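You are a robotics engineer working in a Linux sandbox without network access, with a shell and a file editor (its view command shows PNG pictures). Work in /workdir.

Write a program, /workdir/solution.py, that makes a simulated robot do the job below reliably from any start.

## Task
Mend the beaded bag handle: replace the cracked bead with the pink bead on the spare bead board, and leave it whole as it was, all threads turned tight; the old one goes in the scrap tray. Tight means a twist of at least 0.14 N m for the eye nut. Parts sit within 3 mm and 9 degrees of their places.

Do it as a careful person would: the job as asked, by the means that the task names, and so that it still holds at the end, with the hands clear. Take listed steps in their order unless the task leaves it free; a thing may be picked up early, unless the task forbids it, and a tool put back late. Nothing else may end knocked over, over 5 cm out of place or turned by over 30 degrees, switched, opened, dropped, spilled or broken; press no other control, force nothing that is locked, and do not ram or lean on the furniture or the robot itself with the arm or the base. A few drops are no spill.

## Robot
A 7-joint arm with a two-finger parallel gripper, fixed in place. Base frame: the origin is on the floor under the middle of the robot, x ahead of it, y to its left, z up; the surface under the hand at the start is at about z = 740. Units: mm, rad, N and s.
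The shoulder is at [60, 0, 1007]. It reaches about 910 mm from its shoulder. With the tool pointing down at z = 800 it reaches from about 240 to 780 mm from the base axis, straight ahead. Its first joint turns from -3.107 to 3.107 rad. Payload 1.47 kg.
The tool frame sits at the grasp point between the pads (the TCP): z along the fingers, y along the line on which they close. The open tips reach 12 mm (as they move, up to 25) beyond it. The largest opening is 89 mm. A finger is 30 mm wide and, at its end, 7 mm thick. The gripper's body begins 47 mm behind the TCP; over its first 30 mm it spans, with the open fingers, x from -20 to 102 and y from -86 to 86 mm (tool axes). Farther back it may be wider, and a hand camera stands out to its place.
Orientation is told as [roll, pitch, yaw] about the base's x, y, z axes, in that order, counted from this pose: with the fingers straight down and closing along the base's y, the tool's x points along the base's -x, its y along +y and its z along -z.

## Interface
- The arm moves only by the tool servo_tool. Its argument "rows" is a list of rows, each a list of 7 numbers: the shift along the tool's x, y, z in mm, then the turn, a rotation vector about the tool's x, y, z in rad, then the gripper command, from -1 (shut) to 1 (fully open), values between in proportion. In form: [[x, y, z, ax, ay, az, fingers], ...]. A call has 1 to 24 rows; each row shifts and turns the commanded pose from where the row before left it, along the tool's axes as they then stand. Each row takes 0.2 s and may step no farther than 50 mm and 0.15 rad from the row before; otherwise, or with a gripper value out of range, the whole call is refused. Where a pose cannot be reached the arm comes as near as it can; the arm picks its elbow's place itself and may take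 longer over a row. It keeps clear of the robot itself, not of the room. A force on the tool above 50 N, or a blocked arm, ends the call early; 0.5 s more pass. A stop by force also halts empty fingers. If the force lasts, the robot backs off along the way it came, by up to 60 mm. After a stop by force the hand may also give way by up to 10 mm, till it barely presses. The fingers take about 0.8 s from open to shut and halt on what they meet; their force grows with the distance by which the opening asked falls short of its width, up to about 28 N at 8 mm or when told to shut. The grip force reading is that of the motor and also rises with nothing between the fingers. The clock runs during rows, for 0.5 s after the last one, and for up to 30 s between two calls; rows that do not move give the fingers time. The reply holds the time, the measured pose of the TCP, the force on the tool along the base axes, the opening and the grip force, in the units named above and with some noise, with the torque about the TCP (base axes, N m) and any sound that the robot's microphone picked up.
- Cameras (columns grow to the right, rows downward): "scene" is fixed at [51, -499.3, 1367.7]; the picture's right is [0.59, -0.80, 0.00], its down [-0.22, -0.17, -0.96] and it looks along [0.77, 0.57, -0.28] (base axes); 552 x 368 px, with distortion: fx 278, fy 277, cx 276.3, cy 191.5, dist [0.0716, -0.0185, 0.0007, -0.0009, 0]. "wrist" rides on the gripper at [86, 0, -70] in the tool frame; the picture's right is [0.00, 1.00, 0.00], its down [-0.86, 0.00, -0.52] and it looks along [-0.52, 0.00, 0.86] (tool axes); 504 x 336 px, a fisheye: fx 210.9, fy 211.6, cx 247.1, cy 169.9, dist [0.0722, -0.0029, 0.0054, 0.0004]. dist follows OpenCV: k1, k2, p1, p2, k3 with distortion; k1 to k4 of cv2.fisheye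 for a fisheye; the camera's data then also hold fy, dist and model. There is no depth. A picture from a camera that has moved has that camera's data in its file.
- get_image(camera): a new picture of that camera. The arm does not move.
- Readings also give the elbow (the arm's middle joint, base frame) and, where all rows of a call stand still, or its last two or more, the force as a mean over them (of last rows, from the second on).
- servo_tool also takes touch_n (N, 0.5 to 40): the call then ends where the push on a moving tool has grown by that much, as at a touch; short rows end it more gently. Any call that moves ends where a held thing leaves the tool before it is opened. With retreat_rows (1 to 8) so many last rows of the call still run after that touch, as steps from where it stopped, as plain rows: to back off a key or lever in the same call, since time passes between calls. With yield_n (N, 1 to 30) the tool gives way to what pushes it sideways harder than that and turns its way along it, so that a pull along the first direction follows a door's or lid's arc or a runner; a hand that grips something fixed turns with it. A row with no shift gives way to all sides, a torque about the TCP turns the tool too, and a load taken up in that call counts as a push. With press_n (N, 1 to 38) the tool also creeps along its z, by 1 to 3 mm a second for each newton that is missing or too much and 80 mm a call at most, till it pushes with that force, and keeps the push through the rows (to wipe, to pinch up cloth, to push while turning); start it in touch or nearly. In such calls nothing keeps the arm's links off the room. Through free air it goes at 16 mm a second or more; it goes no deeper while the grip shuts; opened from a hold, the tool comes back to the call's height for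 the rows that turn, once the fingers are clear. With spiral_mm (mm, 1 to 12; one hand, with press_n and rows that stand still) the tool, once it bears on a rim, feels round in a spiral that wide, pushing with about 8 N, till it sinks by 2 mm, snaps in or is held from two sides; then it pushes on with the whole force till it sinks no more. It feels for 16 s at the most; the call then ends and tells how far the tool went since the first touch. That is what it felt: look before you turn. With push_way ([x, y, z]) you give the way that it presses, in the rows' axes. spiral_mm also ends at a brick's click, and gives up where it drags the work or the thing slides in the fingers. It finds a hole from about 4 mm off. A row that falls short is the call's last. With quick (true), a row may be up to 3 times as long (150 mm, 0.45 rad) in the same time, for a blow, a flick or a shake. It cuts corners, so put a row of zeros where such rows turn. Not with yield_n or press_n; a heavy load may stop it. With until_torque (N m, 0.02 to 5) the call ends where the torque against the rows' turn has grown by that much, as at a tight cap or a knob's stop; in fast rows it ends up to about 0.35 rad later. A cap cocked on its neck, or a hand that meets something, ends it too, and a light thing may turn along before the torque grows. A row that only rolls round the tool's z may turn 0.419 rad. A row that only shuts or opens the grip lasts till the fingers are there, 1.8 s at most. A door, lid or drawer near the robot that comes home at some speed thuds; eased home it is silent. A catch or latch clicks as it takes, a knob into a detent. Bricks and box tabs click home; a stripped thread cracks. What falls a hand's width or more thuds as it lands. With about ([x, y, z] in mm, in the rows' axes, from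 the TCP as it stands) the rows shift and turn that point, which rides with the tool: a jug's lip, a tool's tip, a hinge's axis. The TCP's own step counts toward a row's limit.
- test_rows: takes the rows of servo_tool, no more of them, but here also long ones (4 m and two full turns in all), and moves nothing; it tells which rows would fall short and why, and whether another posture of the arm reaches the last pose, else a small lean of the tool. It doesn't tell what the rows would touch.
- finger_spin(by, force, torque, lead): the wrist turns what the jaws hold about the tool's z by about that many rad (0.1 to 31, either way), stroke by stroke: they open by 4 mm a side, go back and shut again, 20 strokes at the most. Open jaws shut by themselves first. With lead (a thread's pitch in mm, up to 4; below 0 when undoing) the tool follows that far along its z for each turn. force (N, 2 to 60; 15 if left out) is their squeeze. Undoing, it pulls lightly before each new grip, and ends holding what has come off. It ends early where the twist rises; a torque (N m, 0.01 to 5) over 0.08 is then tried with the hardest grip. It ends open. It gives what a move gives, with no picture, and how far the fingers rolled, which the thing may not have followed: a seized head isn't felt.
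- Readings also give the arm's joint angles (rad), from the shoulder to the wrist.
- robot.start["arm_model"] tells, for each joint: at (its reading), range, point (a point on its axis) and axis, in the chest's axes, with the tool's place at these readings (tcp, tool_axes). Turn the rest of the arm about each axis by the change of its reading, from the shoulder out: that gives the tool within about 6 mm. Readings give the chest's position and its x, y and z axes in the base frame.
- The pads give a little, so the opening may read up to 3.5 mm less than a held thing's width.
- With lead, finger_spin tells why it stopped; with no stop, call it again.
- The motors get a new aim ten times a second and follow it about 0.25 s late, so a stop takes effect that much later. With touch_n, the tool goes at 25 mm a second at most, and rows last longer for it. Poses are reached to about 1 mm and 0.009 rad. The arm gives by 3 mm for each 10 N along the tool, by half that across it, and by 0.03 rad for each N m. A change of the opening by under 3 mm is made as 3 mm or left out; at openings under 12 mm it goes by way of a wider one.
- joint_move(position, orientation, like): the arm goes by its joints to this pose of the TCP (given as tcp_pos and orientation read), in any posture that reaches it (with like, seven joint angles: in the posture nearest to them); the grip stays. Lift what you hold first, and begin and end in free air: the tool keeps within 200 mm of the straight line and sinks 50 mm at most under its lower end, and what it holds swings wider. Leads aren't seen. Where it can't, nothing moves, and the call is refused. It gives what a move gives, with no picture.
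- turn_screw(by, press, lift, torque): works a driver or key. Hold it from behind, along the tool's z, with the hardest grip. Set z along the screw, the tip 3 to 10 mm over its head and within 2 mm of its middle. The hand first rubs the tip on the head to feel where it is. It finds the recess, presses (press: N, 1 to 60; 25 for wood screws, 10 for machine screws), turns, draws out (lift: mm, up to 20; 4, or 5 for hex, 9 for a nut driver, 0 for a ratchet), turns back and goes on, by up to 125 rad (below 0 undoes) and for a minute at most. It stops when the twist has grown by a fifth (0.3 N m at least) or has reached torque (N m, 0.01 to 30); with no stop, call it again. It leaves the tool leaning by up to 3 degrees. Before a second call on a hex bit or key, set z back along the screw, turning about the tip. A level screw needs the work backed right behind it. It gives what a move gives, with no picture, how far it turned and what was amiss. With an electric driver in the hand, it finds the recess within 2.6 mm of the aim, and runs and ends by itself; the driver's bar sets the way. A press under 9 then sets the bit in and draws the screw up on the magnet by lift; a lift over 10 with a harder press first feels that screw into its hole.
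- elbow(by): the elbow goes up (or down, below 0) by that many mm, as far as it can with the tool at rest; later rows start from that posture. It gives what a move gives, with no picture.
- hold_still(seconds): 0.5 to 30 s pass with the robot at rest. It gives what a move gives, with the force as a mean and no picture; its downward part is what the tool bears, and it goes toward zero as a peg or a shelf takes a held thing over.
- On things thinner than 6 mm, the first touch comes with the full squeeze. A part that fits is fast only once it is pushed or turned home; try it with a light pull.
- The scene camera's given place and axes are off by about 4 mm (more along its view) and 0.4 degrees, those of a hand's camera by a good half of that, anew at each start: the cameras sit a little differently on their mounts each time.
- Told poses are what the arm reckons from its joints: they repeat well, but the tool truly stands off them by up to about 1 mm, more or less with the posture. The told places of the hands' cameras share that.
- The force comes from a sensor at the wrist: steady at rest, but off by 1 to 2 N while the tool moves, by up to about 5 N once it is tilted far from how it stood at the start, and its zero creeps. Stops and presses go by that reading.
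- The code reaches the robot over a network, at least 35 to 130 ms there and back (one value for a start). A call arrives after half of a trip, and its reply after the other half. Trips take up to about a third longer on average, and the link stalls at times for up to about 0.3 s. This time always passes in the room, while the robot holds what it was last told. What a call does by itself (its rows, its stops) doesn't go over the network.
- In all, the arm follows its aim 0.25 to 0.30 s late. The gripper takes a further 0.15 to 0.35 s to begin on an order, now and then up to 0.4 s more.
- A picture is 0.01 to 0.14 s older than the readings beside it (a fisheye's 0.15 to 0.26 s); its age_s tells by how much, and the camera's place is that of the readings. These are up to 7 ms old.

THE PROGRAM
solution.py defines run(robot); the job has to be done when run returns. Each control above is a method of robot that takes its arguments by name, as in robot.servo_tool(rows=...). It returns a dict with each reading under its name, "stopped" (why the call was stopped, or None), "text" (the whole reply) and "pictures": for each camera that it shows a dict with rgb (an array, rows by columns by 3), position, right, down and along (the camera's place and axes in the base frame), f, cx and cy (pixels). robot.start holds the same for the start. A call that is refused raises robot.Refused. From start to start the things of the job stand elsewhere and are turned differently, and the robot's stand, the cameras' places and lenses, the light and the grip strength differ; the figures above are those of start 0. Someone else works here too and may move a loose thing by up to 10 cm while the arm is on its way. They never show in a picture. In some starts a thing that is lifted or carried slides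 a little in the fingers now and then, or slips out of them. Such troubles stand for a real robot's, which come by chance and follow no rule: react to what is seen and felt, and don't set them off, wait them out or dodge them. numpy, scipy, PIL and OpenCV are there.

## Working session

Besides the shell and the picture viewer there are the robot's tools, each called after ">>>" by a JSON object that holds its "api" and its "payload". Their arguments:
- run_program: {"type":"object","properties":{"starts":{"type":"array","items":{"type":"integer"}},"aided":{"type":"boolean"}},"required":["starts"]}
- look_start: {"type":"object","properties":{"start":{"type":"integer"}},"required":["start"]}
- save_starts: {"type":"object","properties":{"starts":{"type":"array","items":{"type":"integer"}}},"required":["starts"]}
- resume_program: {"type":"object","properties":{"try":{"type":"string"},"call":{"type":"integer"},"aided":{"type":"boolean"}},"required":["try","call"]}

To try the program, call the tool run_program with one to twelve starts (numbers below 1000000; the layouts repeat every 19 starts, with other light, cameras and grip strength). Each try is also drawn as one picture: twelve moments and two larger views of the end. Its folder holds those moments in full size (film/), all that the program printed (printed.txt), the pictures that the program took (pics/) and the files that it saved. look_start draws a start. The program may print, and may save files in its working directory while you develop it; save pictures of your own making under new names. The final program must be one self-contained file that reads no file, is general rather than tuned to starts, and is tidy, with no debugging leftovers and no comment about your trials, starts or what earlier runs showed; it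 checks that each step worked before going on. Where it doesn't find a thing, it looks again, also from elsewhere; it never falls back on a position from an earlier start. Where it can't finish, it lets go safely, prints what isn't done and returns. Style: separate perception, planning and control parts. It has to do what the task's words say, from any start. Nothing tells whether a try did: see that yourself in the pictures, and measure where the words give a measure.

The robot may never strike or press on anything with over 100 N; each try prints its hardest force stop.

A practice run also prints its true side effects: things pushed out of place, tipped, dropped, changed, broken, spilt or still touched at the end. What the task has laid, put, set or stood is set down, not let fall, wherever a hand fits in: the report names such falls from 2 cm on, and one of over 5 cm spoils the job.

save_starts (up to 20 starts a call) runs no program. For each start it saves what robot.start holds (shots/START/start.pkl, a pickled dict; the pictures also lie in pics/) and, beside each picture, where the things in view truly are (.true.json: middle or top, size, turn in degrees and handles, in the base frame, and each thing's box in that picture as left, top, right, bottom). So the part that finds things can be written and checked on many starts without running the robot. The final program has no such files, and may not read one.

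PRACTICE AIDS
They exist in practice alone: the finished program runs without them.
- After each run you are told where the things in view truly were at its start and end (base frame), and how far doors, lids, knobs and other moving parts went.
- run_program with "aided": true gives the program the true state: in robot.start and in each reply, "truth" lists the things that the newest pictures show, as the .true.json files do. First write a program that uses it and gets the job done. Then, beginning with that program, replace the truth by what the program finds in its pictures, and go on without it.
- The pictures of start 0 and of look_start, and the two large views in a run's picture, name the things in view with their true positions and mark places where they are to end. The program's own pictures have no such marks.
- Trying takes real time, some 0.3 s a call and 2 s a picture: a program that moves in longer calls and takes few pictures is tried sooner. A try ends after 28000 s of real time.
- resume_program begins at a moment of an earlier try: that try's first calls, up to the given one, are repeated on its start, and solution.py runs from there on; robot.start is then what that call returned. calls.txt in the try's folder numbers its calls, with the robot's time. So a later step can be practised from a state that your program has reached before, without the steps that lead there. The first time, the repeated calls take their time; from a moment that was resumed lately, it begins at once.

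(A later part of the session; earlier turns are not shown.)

>>> {"api": "run_program", "payload": {"starts": [247,252,259,261], "aided": true}}

```text
start 247: the program ran to its end; ended at 1974 s after 1236 calls; force stops 0; side effects: none; picture: runs/024_start247/film.png
truly, at the start (base frame, mm): teal bead middle [650.0, 250.0, 789.0], turned -90.0 degrees; pink bead middle [742.0, 227.0, 752.0], turned 34.0 degrees; cream bead middle [650.0, 250.0, 848.0], turned -90.0 degrees; pink bead middle [650.0, 250.0, 885.0], turned -90.0 degrees; teal bead middle [650.0, 250.0, 907.0], turned -90.0 degrees; eye nut middle [650.0, 250.0, 935.0], turned -90.0 degrees; cracked bead middle [650.0, 250.0, 811.0], turned -90.0 degrees; scrap tray top [758.0, 93.0, 744.0], turned -176.0 degrees
truly, at the end (base frame, mm): teal bead middle [650.0, 251.0, 789.0], turned -89.0 degrees; pink bead middle [742.0, 227.0, 752.0], turned 34.0 degrees; cream bead middle [644.0, 554.0, 759.0], turned 93.0 degrees; spacer bead middle [678.0, 358.0, 744.0], turned 152.0 degrees; pink bead middle [729.0, 463.0, 757.0], turned -168.0 degrees; teal bead middle [654.0, 435.0, 754.0], turned 169.0 degrees; eye nut middle [586.0, 217.0, 758.0], turned 143.0 degrees; cracked bead middle [650.0, 250.0, 811.0], turned -89.0 degrees; scrap tray top [758.0, 93.0, 744.0], turned -176.0 degrees; handle rod middle [650.0, 251.0, 839.0], turned -90.0 degrees; bead tray middle [690.0, 490.0, 746.0], turned -90.0 degrees; leaflet middle [967.0, 307.0, 873.0], turned -92.0 degrees; red bead middle [660.0, 80.0, 764.0], turned -90.0 degrees; scrap tray middle [758.0, 93.0, 752.0], turned -176.0 degrees
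good 7 bad 6

start 252: the program ran to its end; ended at 2064 s after 1290 calls; force stops 0; side effects: none; picture: runs/024_start252/film.png
truly, at the start (base frame, mm): teal bead middle [550.0, 150.0, 789.0], turned -90.0 degrees; pink bead middle [516.0, 204.0, 752.0], turned 27.0 degrees; cream bead middle [550.0, 150.0, 848.0], turned -90.0 degrees; pink bead middle [550.0, 150.0, 885.0], turned -90.0 degrees; teal bead middle [550.0, 150.0, 907.0], turned -90.0 degrees; eye nut middle [550.0, 150.0, 935.0], turned -90.0 degrees; cracked bead middle [550.0, 150.0, 811.0], turned -90.0 degrees; scrap tray top [659.0, 35.0, 744.0], turned -106.0 degrees; red bead middle [560.0, -20.0, 764.0], turned -90.0 degrees
truly, at the end (base frame, mm): teal bead middle [550.0, 150.0, 789.0], turned -89.0 degrees; pink bead middle [516.0, 204.0, 752.0], turned 27.0 degrees; spacer bead middle [565.0, 366.0, 748.0], turned 52.0 degrees; cream bead middle [580.0, 449.0, 759.0], turned -33.0 degrees; spacer bead middle [651.0, 396.0, 748.0], turned 51.0 degrees; pink bead middle [630.0, 325.0, 756.0], turned -145.0 degrees; teal bead middle [542.0, 325.0, 755.0], turned -171.0 degrees; eye nut middle [558.0, 306.0, 762.0], turned 165.0 degrees; cracked bead middle [550.0, 150.0, 811.0], turned -89.0 degrees; scrap tray top [659.0, 35.0, 744.0], turned -106.0 degrees; bead tray middle [596.0, 392.0, 746.0], turned -88.0 degrees; handle rod middle [550.0, 150.0, 839.0], turned -89.0 degrees; scrap tray middle [659.0, 35.0, 752.0], turned -106.0 degrees; leaflet middle [889.0, 176.0, 873.0], turned -84.0 degrees; red bead middle [560.0, -20.0, 764.0], turned -90.0 degrees
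good 9 bad 5

start 259: the program ran to its end; ended at 1641 s after 1068 calls; force stops 0; side effects: none; picture: runs/024_start259/film.png
truly, at the start (base frame, mm): teal bead middle [550.0, 100.0, 789.0], turned -90.0 degrees; pink bead middle [491.0, -10.0, 752.0], turned -42.0 degrees; cream bead middle [550.0, 100.0, 848.0], turned -90.0 degrees; pink bead middle [550.0, 100.0, 885.0], turned -90.0 degrees; teal bead middle [550.0, 100.0, 907.0], turned -90.0 degrees; eye nut middle [550.0, 100.0, 935.0], turned -90.0 degrees; cracked bead middle [550.0, 100.0, 811.0], turned -90.0 degrees; scrap tray top [670.0, -130.0, 744.0], turned -90.0 degrees
truly, at the end (base frame, mm): teal bead middle [550.0, 100.0, 789.0], turned -88.0 degrees; pink bead middle [491.0, -10.0, 752.0], turned -42.0 degrees; spacer bead middle [548.0, 377.0, 748.0], turned -51.0 degrees; cream bead middle [611.0, 301.0, 759.0], turned -69.0 degrees; spacer bead middle [541.0, 269.0, 748.0], turned 98.0 degrees; pink bead middle [578.0, 306.0, 757.0], turned 120.0 degrees; teal bead middle [552.0, 328.0, 754.0], turned -10.0 degrees; eye nut middle [556.0, 252.0, 762.0], turned 172.0 degrees; cracked bead middle [550.0, 100.0, 811.0], turned -88.0 degrees; scrap tray top [670.0, -130.0, 744.0], turned -90.0 degrees; bead tray middle [590.0, 340.0, 746.0], turned -90.0 degrees; handle rod middle [550.0, 100.0, 839.0], turned -89.0 degrees; leaflet middle [830.0, 262.0, 873.0], turned -86.0 degrees
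good 9 bad 5

start 261: the program ran to its end; ended at 2443 s after 1470 calls; force stops 0; side effects: none; picture: runs/024_start261/film.png
truly, at the start (base frame, mm): pink bead middle [403.0, -504.0, 752.0], turned 151.0 degrees; cream bead middle [566.0, -424.0, 848.0], turned -135.0 degrees; pink bead middle [566.0, -424.0, 885.0], turned -135.0 degrees; teal bead middle [566.0, -424.0, 907.0], turned -135.0 degrees; eye nut middle [566.0, -424.0, 935.0], turned -135.0 degrees; cracked bead middle [566.0, -424.0, 811.0], turned -135.0 degrees; scrap tray top [508.0, -637.0, 744.0], turned 61.0 degrees; blue bead middle [368.0, -636.0, 762.0], turned -135.0 degrees
truly, at the end (base frame, mm): teal bead middle [566.0, -424.0, 789.0], turned -136.0 degrees; pink bead middle [403.0, -504.0, 752.0], turned 151.0 degrees; spacer bead middle [686.0, -332.0, 748.0], turned -171.0 degrees; cream bead middle [614.0, -663.0, 755.0], turned 163.0 degrees; spacer bead middle [686.0, -301.0, 748.0], turned -133.0 degrees; pink bead middle [671.0, -318.0, 759.0], turned -1.0 degrees; teal bead middle [842.0, -227.0, 754.0], turned 91.0 degrees; eye nut middle [489.0, -369.0, 758.0], turned 95.0 degrees; cracked bead middle [566.0, -424.0, 811.0], turned -136.0 degrees; scrap tray top [507.0, -637.0, 744.0], turned 61.0 degrees; handle rod middle [566.0, -424.0, 839.0], turned -136.0 degrees; bead tray middle [764.0, -283.0, 746.0], turned -135.0 degrees; leaflet middle [862.0, -568.0, 873.0], turned -143.0 degrees; red bead middle [452.0, -552.0, 764.0], turned -135.0 degrees; scrap tray middle [507.0, -637.0, 752.0], turned 61.0 degrees
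good 7 bad 6
```

```bash
cd /workdir; ls; ls dev; ls runs | tail -30; wc -l src/*
```

```text
__pycache__
dev
pics
runs
shots
solution.py
src
start0
base.py
build.sh
cam.py
debug_tail.py
e1.py
e2.py
e3.py
e4.py
e5.py
e6.py
e7.py
e8.py
e9.py
e_head.py
exp_drops.py
exp_push.py
kin.py
kin_.py
mont.py
show.py
stats.py
sub.py
v1
016_start201
016_start204
016_start205
016_start206
016_start207
016_start208
017_start204
018_start204
019_start196
019_start204
019_start215
019_start223
020_start228
020_start229
020_start231
020_start233
020_start237
020_start238
020_start240
020_start242
021_start240
022_start240
023_start247
023_start252
023_start259
023_start261
024_start247
024_start252
024_start259
024_start261
  175 src/0_head.py
  435 src/1_perception.py
  419 src/2_planning.py
  690 src/3_control.py
 1719 total
```

```bash
cd /workdir; cat src/0_head.py src/1_perception.py
```

```text
"""Mend the beaded bag handle.

The handle stands upright in a jig. The program unscrews its eye nut, parks the beads that sit
above the cracked one, sets the cracked bead in the scrap tray, threads the spare and the parked
beads back on in their old order, and tightens the nut.

Beads are pinched with the lower corner of the leaning fingers. The rod then passes in front of
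the hand, and the wrist camera looks straight down the bead's hole.

Units are mm, rad, N and N m, in the base frame unless a name says otherwise.
"""
import itertools
import math
from dataclasses import dataclass, replace

import cv2
import numpy as np
from scipy.optimize import minimize
from scipy.spatial.transform import Rotation


# ======================================================================================
# The things of the job, and the hand
# ======================================================================================

@dataclass(frozen=True)
class Kind:
    """A round part of the handle. For the eye nut this is its body, without the eye."""
    name: str
    colour: str
    radius: float
    height: float
    bevel: float


TEAL = Kind("teal bead", "teal", 11.0, 20.0, 3.0)
PINK = Kind("pink bead", "pink", 13.5, 24.0, 4.0)
CREAM = Kind("cream bead", "cream", 16.0, 32.0, 5.0)
SPACER = Kind("spacer bead", "gold", 9.0, 9.0, 3.0)
BLUE = Kind("blue bead", "blue", 11.0, 20.0, 3.0)
NUT = Kind("eye nut", "gold", 11.0, 15.0, 1.0)

BEAD_ORDER = (TEAL, PINK, SPACER, CREAM, SPACER, PINK, TEAL)   # from the foot up, as on the leaflet
HOLE_RADIUS = 3.9
ROD_RADIUS = 3.0
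NUT_HEIGHT = 36.0
EYE_WIDTH, EYE_THICKNESS = 20.0, 6.0
THREAD_PITCH = 1.0
THREAD_LEAD_IN = 4.0          # the nut slips this far over the rod before its thread bites

ROUGH_TABLE_Z = 740.0         # refined by touch
FIRST_BEAD_LEVEL = 39.0       # these three are heights above the table
ROD_TIP_LEVEL = 187.0
HANDLE_TOP_LEVEL = 213.0


@dataclass(frozen=True)
class Shape:
    """A flat thing on the table, made of centred blocks (length, width, height)."""
    colours: tuple
    blocks: tuple
    floor: float = None       # height of the inner floor, for a tray


JIG = Shape(("teal",), ((80, 60, 16), (120, 22, 10), (50, 40, 36)))
BEAD_TRAY = Shape(("grey",), ((220, 140, 12),), floor=4.0)
SCRAP_TRAY = Shape(("red",), ((110, 80, 25),), floor=4.0)
BOARD = Shape(("wood", "red", "blue"), ((180, 50, 12),))
TRAY_WALL = 4.0
BOARD_PEG_SPACING = 60.0


UPRIGHT, LYING, INVERTED = "upright", "lying", "inverted"      # only the nut can stand inverted


@dataclass(eq=False)
class Part:
    """One part and where it was last known to be."""
    kind: Kind
    name: str
    xy: np.ndarray = None     # its middle; None while it is on the rod or in the hand
    floor: float = None       # height of what it rests on
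    stance: str = UPRIGHT
    angle: float = 0.0        # lying: the way from its foot to its top; upright nut: its eye's plane

    def rest_as(self, other):
        self.xy, self.floor, self.stance, self.angle = other.xy, other.floor, other.stance, other.angle


@dataclass(frozen=True, eq=False)
class Footprint:
    """A Shape at a place on the table."""
    shape: Shape
    xy: np.ndarray
    yaw: float

    def to_base(self, local):
        return self.xy + np.asarray(local, float) @ plane_turn(self.yaw).T

    def depth(self, xy, block=0):
        """How far points lie inside the outline of a block (below 0: outside)."""
        local = (np.asarray(xy, float) - self.xy) @ plane_turn(self.yaw)
        return (np.array(self.shape.blocks[block][:2]) / 2 - np.abs(local)).min(axis=-1)


UP = np.array([0.0, 0.0, 1.0])
FULL_GAP = 88.8
PAD_INSET = 1.0                                    # a pad ends this far inside its finger's outline
FINGER_TIP = 24.8                                  # beyond the TCP, with the fingers on a bead
CAMERA = np.array([86.0, 0.0, -70.0])              # these four are points in the tool frame
REAR_CORNER = np.array([-15.0, 0.0, FINGER_TIP])
FRONT_CORNER = np.array([15.0, 0.0, FINGER_TIP])
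TIP_MIDDLE = np.array([0.0, 0.0, FINGER_TIP])
LEAN = math.atan2(CAMERA[0] - REAR_CORNER[0], REAR_CORNER[2] - CAMERA[2])   # camera above REAR_CORNER
FINGERS_DOWN = np.diag([-1.0, 1.0, -1.0])


def wrap(angle):
    return (angle + math.pi) % (2 * math.pi) - math.pi


def bearing(xy):
    return math.atan2(xy[1], xy[0])


def direction(angle):
    return np.array([math.cos(angle), math.sin(angle)])


def plane_turn(angle):
    return np.column_stack([direction(angle), direction(angle + math.pi / 2)])


def at(xy, z):
    """Points of the plane, raised to height z."""
    xy = np.asarray(xy, float)
    return np.concatenate([xy, np.full(xy.shape[:-1] + (1,), float(z))], axis=-1)


def circle(radius, count=24):
    angles = np.linspace(0, 2 * math.pi, count, endpoint=False)
    return radius * np.column_stack([np.cos(angles), np.sin(angles)])


def grid(half_x, half_y, step):
    """Points that fill a centred rectangle, its edges included."""
    xs, ys = (np.linspace(-half, half, 1 + math.ceil(2 * half / step)) for half in (half_x, half_y))
    return np.stack(np.meshgrid(xs, ys), axis=-1).reshape(-1, 2)


def tool_axes(orientation):
    return Rotation.from_euler("xyz", orientation).as_matrix() @ FINGERS_DOWN


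def tip_reach(gap):
    """How far the finger tips reach beyond the TCP; they swing on links 55 mm long."""
    return math.sqrt(55.0 ** 2 - (gap / 2 - 8.9) ** 2) - 30.04


def hand_boxes(gap):
    """The hand as boxes (low corner, high corner) in the tool frame."""
    tip, side = tip_reach(gap), gap / 2
    finger = [((-15, side, tip - 56), (15, side + 7, tip)),
              ((-8, side, tip - 56), (8, side + 13, tip - 16)),
              ((-15, side, tip - 62), (15, side + 20, tip - 33)),
              ((-15, 0, -95), (15, min(side + 50, 86), tip - 55))]
    mirrored = [((low[0], -high[1], low[2]), (high[0], -low[1], high[2])) for low, high in finger]
    body = [((-28, -56, -85), (28, 56, -42)),
            ((-38, -56, -150), (38, 56, -85)),
            ((-58, -16, -118), (-28, 16, -75)),
            ((-42, -56, -295), (42, 56, -150)),
            ((36, -16, -125), (113, 16, -61))]     # the camera on its stalk comes last
    return np.array(finger + mirrored + body, float)


# ======================================================================================
# Perception
# ======================================================================================

# Hue (degrees), hue tolerance and saturation range of the log colour ratios, taken
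# relative to the table top so that the light's and the camera's cast drop out.
COLOURS = {
    "pink": (39, 12, 0.25, 9.0),
    "red": (13, 12, 0.35, 9.0),
    "teal": (170, 20, 0.22, 9.0),
    "gold": (-75, 20, 0.28, 9.0),
    "blue": (122, 15, 0.40, 9.0),
    "grey": (121, 24, 0.11, 0.34),
    "wood": (-63, 24, 0.06, 0.26),
    "cream": (0, 180, 0.0, 0.08),      # the table's own tint
}


@dataclass(frozen=True, eq=False)
class Camera:
    """The wrist camera's place and axes in the tool frame, and the tint it gives the table top."""
    place: np.ndarray
    axes: np.ndarray
    tint: np.ndarray = None

    @classmethod
    def as_told(cls, picture, readings):
        to_tool = tool_axes(readings["orientation"]).T
        return cls(to_tool @ (np.array(picture["position"]) - readings["tcp_pos"]),
                   to_tool @ np.column_stack([picture["right"], picture["down"], picture["along"]]))


class View:
    """One wrist picture: its geometry, its colours and which pixels the hand leaves free."""

    def __init__(self, camera, picture, readings):
        self.picture = picture
        self.tcp = np.array(readings["tcp_pos"], float)
        self.tool = tool_axes(readings["orientation"])
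        self.gap = readings["finger_gap"]
        self.eye = self.tcp + self.tool @ camera.place
        self.axes = self.tool @ camera.axes
        smooth = cv2.GaussianBlur(picture["rgb"].astype(np.float32), (0, 0), 0.7)
        logs = np.log(smooth + 6.0)
        self.light = logs.mean(axis=2)
        self.glare = (smooth[..., :2].min(axis=2) > 240).astype(np.float32)
        self.free = self._free_pixels()
        ratios = np.dstack([logs[..., 0] - logs[..., 1], logs[..., 2] - logs[..., 1]])
        self.tint = self._commonest(ratios) if camera.tint is None else camera.tint
        self.chroma = (ratios - self.tint).astype(np.float32)
        self.looks = np.dstack([self.chroma, 0.4 * self.light])

    def project(self, points):
        x, y, z = np.moveaxis((np.asarray(points, float) - self.eye) @ self.axes, -1, 0)
        off_axis = np.hypot(x, y) + 1e-9
        theta = np.arctan2(off_axis, z)
        scale = theta * np.polyval([*self.picture["dist"][3::-1], 1.0], theta ** 2) / off_axis
        return np.stack([self.picture["cx"] + self.picture["f"] * scale * x,
                         self.picture["cy"] + self.picture["fy"] * scale * y], axis=-1)

    @staticmethod
    def read(image, pixels):
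        """An image's values at sub-pixel places; 0 outside it."""
        maps = np.ascontiguousarray(pixels, np.float32).reshape(-1, pixels.shape[-2], 2)
        values = cv2.remap(image, maps, None, cv2.INTER_LINEAR)
        return values.reshape(pixels.shape[:-1] + image.shape[2:])

    def sample(self, image, points):
        return self.read(image, self.project(points))

    def mask(self, *colours):
        a, b = self.chroma[..., 0], self.chroma[..., 1]
        hue, saturation = np.degrees(np.arctan2(b, a)), np.hypot(a, b)
        found = np.zeros(hue.shape, bool)
        for colour in colours:
            middle, tolerance, least, most = COLOURS[colour]
            found |= ((np.abs((hue - middle + 180) % 360 - 180) <= tolerance)
                      & (saturation >= least) & (saturation <= most))
        return found.astype(np.float32)

    def hide(self, points):
        """Leave out the pixels that a convex body covers."""
        self._cover(self.free, points)

    def _cover(self, image, points):
        hull = cv2.convexHull(np.round(self.project(points)).astype(np.int32))
        cv2.fillConvexPoly(image, hull, 0.0)

    def _free_pixels(self):
        rows, columns = np.indices(self.light.shape)
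        from_middle = np.hypot(columns - self.picture["cx"], rows - self.picture["cy"])
        free = (from_middle < 1.13 * self.picture["f"]).astype(np.float32)
        corners = np.indices((2, 2, 2)).reshape(3, -1).T
        for low, high in hand_boxes(self.gap)[:9]:
            self._cover(free, self.tcp + (low + corners * (high - low)) @ self.tool.T)
        return cv2.erode(free, np.ones((3, 3)))

    def _commonest(self, ratios):
        """The commonest tint in the picture, which is that of the table top."""
        values = ratios[self.free > 0][::7]
        tint = np.median(values, axis=0)
        for window in (0.12, 0.06, 0.04, 0.03):
            near = values[np.linalg.norm(values - tint, axis=1) < window]
            if len(near):
                tint = np.median(near, axis=0)
        return tint


class Plan:
    """A view laid flat on a level plane: a square map around a point."""

    def __init__(self, view, middle, half_size, z, cell):
        steps = np.arange(-half_size, half_size + cell / 2, cell)
        self.cell = cell
        self.xy = np.asarray(middle) + np.stack(np.meshgrid(steps, steps), axis=-1)
        self.pixels = view.project(at(self.xy, z))
        self.seen = (view.read(view.free, self.pixels) > 0.5).astype(np.float32)

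    def offsets(self, reach):
        count = math.ceil(reach / self.cell)
        steps = np.arange(-count, count + 1) * self.cell
        return np.stack(np.meshgrid(steps, steps), axis=-1)

    def mean(self, image, region, least_seen=0.6):
        """An image's mean over a region centred on each cell, and the share of it in sight."""
        kernel = (region / region.sum()).astype(np.float32)
        total, share = (cv2.filter2D(layer, -1, kernel, borderType=cv2.BORDER_CONSTANT)
                        for layer in (View.read(image, self.pixels) * self.seen, self.seen))
        return total / np.maximum(share, least_seen), share


def find_mount_error(views):
    """How far the camera sits from where the views assume it (tool frame), from the pads' edges."""
    along = np.linspace(0.1, 0.9, 12)[:, None]

    def edge_sharpness(view):
        tip = tip_reach(view.gap) - PAD_INSET
        points, outward = [], []
        for y in (view.gap / 2, -view.gap / 2):
            corner = np.array([REAR_CORNER[0] + PAD_INSET, y, tip])
            for edge, normal in (([28.0, 0, 0], [0, 0, 1.0]), ([0, 0, -25.0], [-1.0, 0, 0])):
                points.append(corner + along * edge)
                outward.append(np.tile(normal, (len(along), 1)))
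        points, outward = np.vstack(points), np.vstack(outward)
        brightness = np.exp(view.light - np.median(view.light[view.free > 0]))

        def pixels(local):
            return view.project(view.tcp + local @ view.tool.T)

        tangents = np.gradient(pixels(points).reshape(4, -1, 2), axis=1).reshape(-1, 2)
        normals = tangents[:, ::-1] * [1, -1] / np.linalg.norm(tangents, axis=1, keepdims=True)
        normals *= np.sign(((pixels(points + outward) - pixels(points)) * normals).sum(axis=1))[:, None]

        def score(errors):
            edge = pixels(points - np.asarray(errors)[..., None, :])
            return (view.read(brightness, edge + normals) - view.read(brightness, edge - normals)).mean(axis=-1)

        return score

    scores = [edge_sharpness(view) for view in views]
    coarse = (np.indices((15, 15, 15)).reshape(3, -1).T - 7) * 0.9
    first = coarse[np.argmax(sum(score(coarse) for score in scores))]
    simplex = first + np.vstack([np.zeros(3), 0.6 * np.eye(3)])
    return minimize(lambda error: -sum(score(error) for score in scores), first, method="Nelder-Mead",
                    options={"initial_simplex": simplex, "xatol": 0.03, "fatol": 1.0}).x


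def find_shape(view, shape, table_z, near, reach, least_score=0.5):
    """The Footprint of a flat thing within reach of a point, or None."""
    length, _, height = shape.blocks[0]
    size = max(block[0] for block in shape.blocks) / 2 + 20
    mask = view.mask(*shape.colours)

    def best(middle, within, cell, yaws):
        plan = Plan(view, middle, within + size, table_z + 0.75 * height, cell)
        offsets = plan.offsets(math.hypot(size, shape.blocks[0][1] / 2 + 12))
        allowed = np.linalg.norm(plan.xy - middle, axis=-1) <= within
        results = []
        for yaw in yaws:
            placed = Footprint(shape, np.zeros(2), yaw)
            depth = np.max([placed.depth(offsets, i) for i in range(len(shape.blocks))], axis=0)
            body = np.clip(depth / cell + 0.5, 0, 1)
            border = np.clip(14 / cell - np.abs(depth) / cell, 0, 1)
            whole, _ = plan.mean(mask, body, least_seen=0.35)
            inside, _ = plan.mean(mask, border * body)
            outside, share = plan.mean(mask, border * (1 - body), least_seen=0.3)
            score = ((inside + whole) / 2 - outside) * allowed * (share > 0.3)
            cell_index = np.unravel_index(np.argmax(score), score.shape)
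            results.append((score[cell_index], Footprint(shape, plan.xy[cell_index], yaw)))
        return max(results, key=lambda result: result[0])

    _, rough = best(np.asarray(near, float), reach, 4.0, np.radians(np.arange(0, 180, 6)))
    score, fine = best(rough.xy, 7.0, max(1.0, length / 120), rough.yaw + np.radians(np.arange(-5, 6)))
    return fine if score >= least_score else None


def find_board(view, table_z, near, reach):
    """The spare bead board, which is told from other wood by the blue bead on it."""
    for xy in find_candidates(view, BLUE, table_z + BOARD.blocks[0][2], near, reach):
        board = find_shape(view, BOARD, table_z, xy, BOARD_PEG_SPACING + 15, least_score=0.3)
        if board is not None:
            return board
    return None


def find_bare_table(view, table_z, near, reach):
    """Places with nothing but table top for some way around them."""
    plan = Plan(view, near, reach, table_z, 5.0)
    bare, _ = plan.mean(view.mask("cream"), (np.linalg.norm(plan.offsets(50), axis=-1) <= 50) * 1.0, least_seen=1.0)
    return plan.xy[::4, ::4][bare[::4, ::4] > 0.95]


def find_paper(view, table_z, near, reach, bead_tray):
    """Obstacle points for the leaflet: a wide, pale area that is taken to rise from its edge."""
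    plan = Plan(view, near, reach, table_z, 8.0)
    pale = view.read(view.mask("grey"), plan.pixels) * plan.seen > 0.5
    if bead_tray is not None:
        pale &= bead_tray.depth(plan.xy) < -25
    pale = cv2.morphologyEx(pale.astype(np.uint8), cv2.MORPH_OPEN, np.ones((4, 4)))
    pale = cv2.morphologyEx(pale, cv2.MORPH_CLOSE, np.ones((15, 15)))
    inward = cv2.distanceTransform(pale, cv2.DIST_L2, 3) * plan.cell
    return np.column_stack([plan.xy[pale > 0], table_z + np.minimum(2 * inward[pale > 0], 265)])


def find_candidates(view, kind, floor, near, reach):
    """Places within reach of a point that look like a part of this kind, the likeliest first."""
    plan = Plan(view, near, reach + 30, floor + kind.height / 2, 2.0)
    distance = np.linalg.norm(plan.offsets(kind.radius + 12), axis=-1)
    disc = (distance <= kind.radius - 1) * 1.0
    ring = ((distance >= kind.radius + 4) & (distance <= kind.radius + 11)) * 1.0
    mask = view.mask(kind.colour)
    filled, share = plan.mean(mask, disc)
    score = filled - plan.mean(mask, ring, least_seen=0.3)[0]
    if kind is CREAM:                  # on the table it stands out by its brightness alone
        brighter = plan.mean(view.light, disc, 0.1)[0] - plan.mean(view.light, ring, 0.1)[0]
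        score = np.maximum(score, np.minimum(4 * brighter, 1) * filled * (filled > 0.6))
    distance = np.linalg.norm(plan.xy - near, axis=-1)
    score *= (share > 0.5) & (distance <= reach)
    ranks = score - distance / 1500
    places = []
    while len(places) < 6:
        cell_index = np.unravel_index(np.argmax(np.where(score > 0.25, ranks, -9)), score.shape)
        if score[cell_index] <= 0.25:
            break
        places.append(plan.xy[cell_index])
        score[np.linalg.norm(plan.xy - places[-1], axis=-1) < 1.6 * kind.radius] = 0
    return places


def part_frame(part):
    """A resting part's foot (the middle of its lower face) and the way from there to its top."""
    if part.stance == UPRIGHT:
        return at(part.xy, part.floor), UP
    if part.stance == INVERTED:
        return at(part.xy, part.floor + NUT_HEIGHT), -UP
    axis = at(direction(part.angle), 0)
    return at(part.xy, part.floor + part.kind.radius) - axis * part.kind.height / 2, axis


def ring_around(middle, axis, radius):
    first = np.cross(axis, [0.3, 0.5, 0.81])
    first /= np.linalg.norm(first)
    return middle + circle(radius) @ np.array([first, np.cross(axis, first)])


def body_points(kind, foot, axis):
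    """Points on a part's surface whose hull is its outline."""
    profile = [(level, kind.radius - inset)
               for rise, inset in ((0, kind.bevel), (0.3 * kind.bevel, 0.3 * kind.bevel), (kind.bevel, 0))
               for level in (rise, kind.height - rise)]
    return np.vstack([ring_around(foot + level * axis, axis, radius) for level, radius in profile])


def whole_points(kind, foot, axis):
    """The same, and for the nut the room that its eye may take."""
    levels = np.linspace(kind.height, NUT_HEIGHT, 4) if kind is NUT else []
    return np.vstack([body_points(kind, foot, axis)]
                     + [ring_around(foot + level * axis, axis, EYE_WIDTH / 2) for level in levels])


class Outline:
    """The outline of a convex body in a view, scored for small level shifts of the body."""

    def __init__(self, view, points, count=40):
        self.view = view
        hull = cv2.convexHull(view.project(points).astype(np.float32))[:, 0].astype(float)
        closed = np.vstack([hull, hull[:1]])
        run = np.r_[0, np.cumsum(np.linalg.norm(np.diff(closed, axis=0), axis=1))]
        places = np.linspace(0, run[-1], count, endpoint=False)
        self.pixels = np.column_stack([np.interp(places, run, closed[:, i]) for i in (0, 1)])
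        tangents = np.roll(self.pixels, -1, axis=0) - np.roll(self.pixels, 1, axis=0)
        normals = tangents[:, ::-1] * [1, -1] / (np.linalg.norm(tangents, axis=1, keepdims=True) + 1e-9)
        self.normals = normals * np.sign(((self.pixels - self.pixels.mean(axis=0)) * normals).sum())
        middle = points.mean(axis=0)
        self.per_mm = view.project(middle + np.eye(3)[:2]) - view.project(middle)

    def _across(self, image, shifts, half_width):
        pixels = self.pixels + (shifts @ self.per_mm)[:, None, :]
        step = half_width * self.normals
        seen = self.view.read(self.view.free, pixels)
        weights = seen / np.maximum(seen.sum(axis=1, keepdims=True), 0.5 * seen.shape[1])
        return self.view.read(image, pixels - step) - self.view.read(image, pixels + step), weights

    def sharpness(self, shifts):
        """How clear an edge runs all along the outline."""
        change, weights = self._across(self.view.looks, shifts, 1.0)
        return (np.log1p(np.linalg.norm(change, axis=-1) / 0.1) * weights).sum(axis=1)

    def contrast(self, image, shifts, half_width=2.0):
        """How much higher an image is just inside the outline than just outside."""
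        change, weights = self._across(image, shifts, half_width)
        return (change * weights).sum(axis=1)


def hole_outline(view, kind, foot, axis):
    """The outline of the bead's hole on the face that is turned to the camera, if one is."""
    for face, normal in ((foot + kind.height * axis, axis), (foot, -axis)):
        sight = view.eye - face
        if kind is not NUT and sight @ normal > 0.3 * np.linalg.norm(sight):
            return Outline(view, ring_around(face, axis, HOLE_RADIUS), 16)
    return None


def best_shift(score, reach):
    """The level shift within reach that scores highest, and that score."""
    shift = np.zeros(2)
    for half, step in ((reach, 0.7), (0.8, 0.16)):
        shifts = shift + grid(half, half, step)
        scores = score(shifts)
        shift = shifts[np.argmax(scores)]
    return shift, float(scores.max())


def fit_body(views, masks, kind, foot, axis, reach):
    """Slide a part's model until it matches the views; gives the level shift and the match."""
    models = [(Outline(view, body_points(kind, foot, axis)), hole_outline(view, kind, foot, axis), mask)
              for view, mask in zip(views, masks)]

    def score(shifts):
        return np.mean([outline.sharpness(shifts) + 0.5 * outline.contrast(mask, shifts)
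                        + (0 if hole is None else 0.5 * hole.sharpness(shifts))
                        for outline, hole, mask in models], axis=0)

    return best_shift(score, reach)


def fit_part(views, part, reach, angles=None):
    """The part's best place (and angle, out of the given ones), and how well it matches there."""
    masks = [view.mask(part.kind.colour) for view in views]
    results = []
    for angle in [part.angle] if angles is None else angles:
        trial = replace(part, angle=angle)
        shift, match = fit_body(views, masks, part.kind, *part_frame(trial), reach)
        results.append((replace(trial, xy=part.xy + shift), match))
    return max(results, key=lambda result: result[1])


def fit_lying(views, part):
    rough, _ = fit_part(views, replace(part, stance=LYING), 12.0, np.radians(np.arange(0, 180, 10)))
    fine, match = fit_part(views, rough, 2.0, rough.angle + np.radians(np.arange(-8, 9, 2)))
    if part.kind is NUT:               # its eye is at the end where the gold runs on
        beyond = (grid(6.0, 8.0, 2.0) + [NUT.height / 2 + 9, 0]) @ plane_turn(fine.angle).T
        ahead, behind = (views[0].sample(views[0].mask("gold"), at(fine.xy + side * beyond, fine.floor + NUT.radius))
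                         for side in (1, -1))
        fine.angle += math.pi * (behind.sum() > ahead.sum())
    return fine, match


def upper_face(part):
    """The middle of a standing part's upper face."""
    return at(part.xy, part.floor + (NUT_HEIGHT if part.stance == INVERTED else part.kind.height))


def colour_share(view, part):
    """The share of a part's upper side that shows its colour."""
    kind = part.kind
    if part.stance == LYING:
        across = grid(0.35 * kind.height, 0.6 * kind.radius, 2.0) @ plane_turn(part.angle).T
        points = at(part.xy + across, part.floor + 1.8 * kind.radius)
    else:
        radii = np.linspace(HOLE_RADIUS + 1.5, kind.radius - 1.5, 3)
        points = np.vstack([ring_around(upper_face(part), UP, radius) for radius in radii])
    seen = view.sample(view.free, points)
    coloured = np.maximum(view.mask(kind.colour), view.glare if kind.colour == "gold" else 0)
    return float((view.sample(coloured, points) * seen).sum() / max(seen.sum(), 10))


def hole_darkness(view, part):
    """How much darker the middle of a standing part is than the face around it."""
    hole, face = (view.sample(view.light, ring_around(upper_face(part), UP, radius))
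                  for radius in (1.5, HOLE_RADIUS + 2.5))
    return float(np.median(face) - np.median(hole))


def find_eye_angle(view, xy, foot_z):
    """The way the nut's eye runs, from the straight edges that cross its top as seen from above."""
    angles = np.radians(np.arange(180))
    along, across = np.meshgrid(np.arange(-7, 7.1, 0.5), np.arange(-5.5, 5.6, 0.5))
    points = [xy + np.dstack([along, across]) @ plane_turn(angle).T for angle in angles]
    profiles = view.sample(view.light, at(points, foot_z + NUT_HEIGHT)).mean(axis=2)
    return float(angles[np.argmax((np.diff(profiles, axis=1) ** 2).sum(axis=1))])


def fit_rod_tip(view, xy, tip_z):
    """The middle of the rod's tip as seen from above, and how clear its edge is."""
    outline = Outline(view, at(xy + circle(ROD_RADIUS), tip_z - 1.0), 24)
    shift, match = best_shift(outline.sharpness, 2.5)
    return xy + shift, match


def recognise(view, trial):
    """The part near a trial place, standing or lying, as seen from above; None if it is not there."""
    results = [fit_lying([view], trial)]
    for stance in (UPRIGHT, INVERTED) if trial.kind is NUT else (UPRIGHT,):
        standing, match = fit_part([view], replace(trial, stance=stance), 9.0)
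        if trial.kind is NUT and stance == UPRIGHT:
            standing.angle = find_eye_angle(view, standing.xy, standing.floor)
        else:
            match += float(np.clip(hole_darkness(view, standing) - 0.5, -0.5, 0.3))
        results.append((standing, match))
    best, match = max(results, key=lambda result: result[1])
    return best if match > 1.1 and colour_share(view, best) > 0.5 else None


def crack_strength(view, xy, level):
    """How strongly thin dark lines mark the side of a pink bead that faces the camera."""
    arcs, rises = np.meshgrid(np.arange(-13, 13.1, 0.5), np.arange(7, 18.1, 0.5))
    angles = bearing(view.eye[:2] - xy) + arcs / PINK.radius
    points = np.dstack([xy[0] + PINK.radius * np.cos(angles), xy[1] + PINK.radius * np.sin(angles), level + rises])
    side = view.sample(view.light, points)
    side = np.minimum(side, cv2.morphologyEx(side, cv2.MORPH_OPEN, np.ones((7, 7))) + 0.05)   # no highlights
    lines = cv2.morphologyEx(side, cv2.MORPH_BLACKHAT, np.ones((9, 9)), borderType=cv2.BORDER_REPLICATE)
    return float(np.percentile(lines, 95))
```

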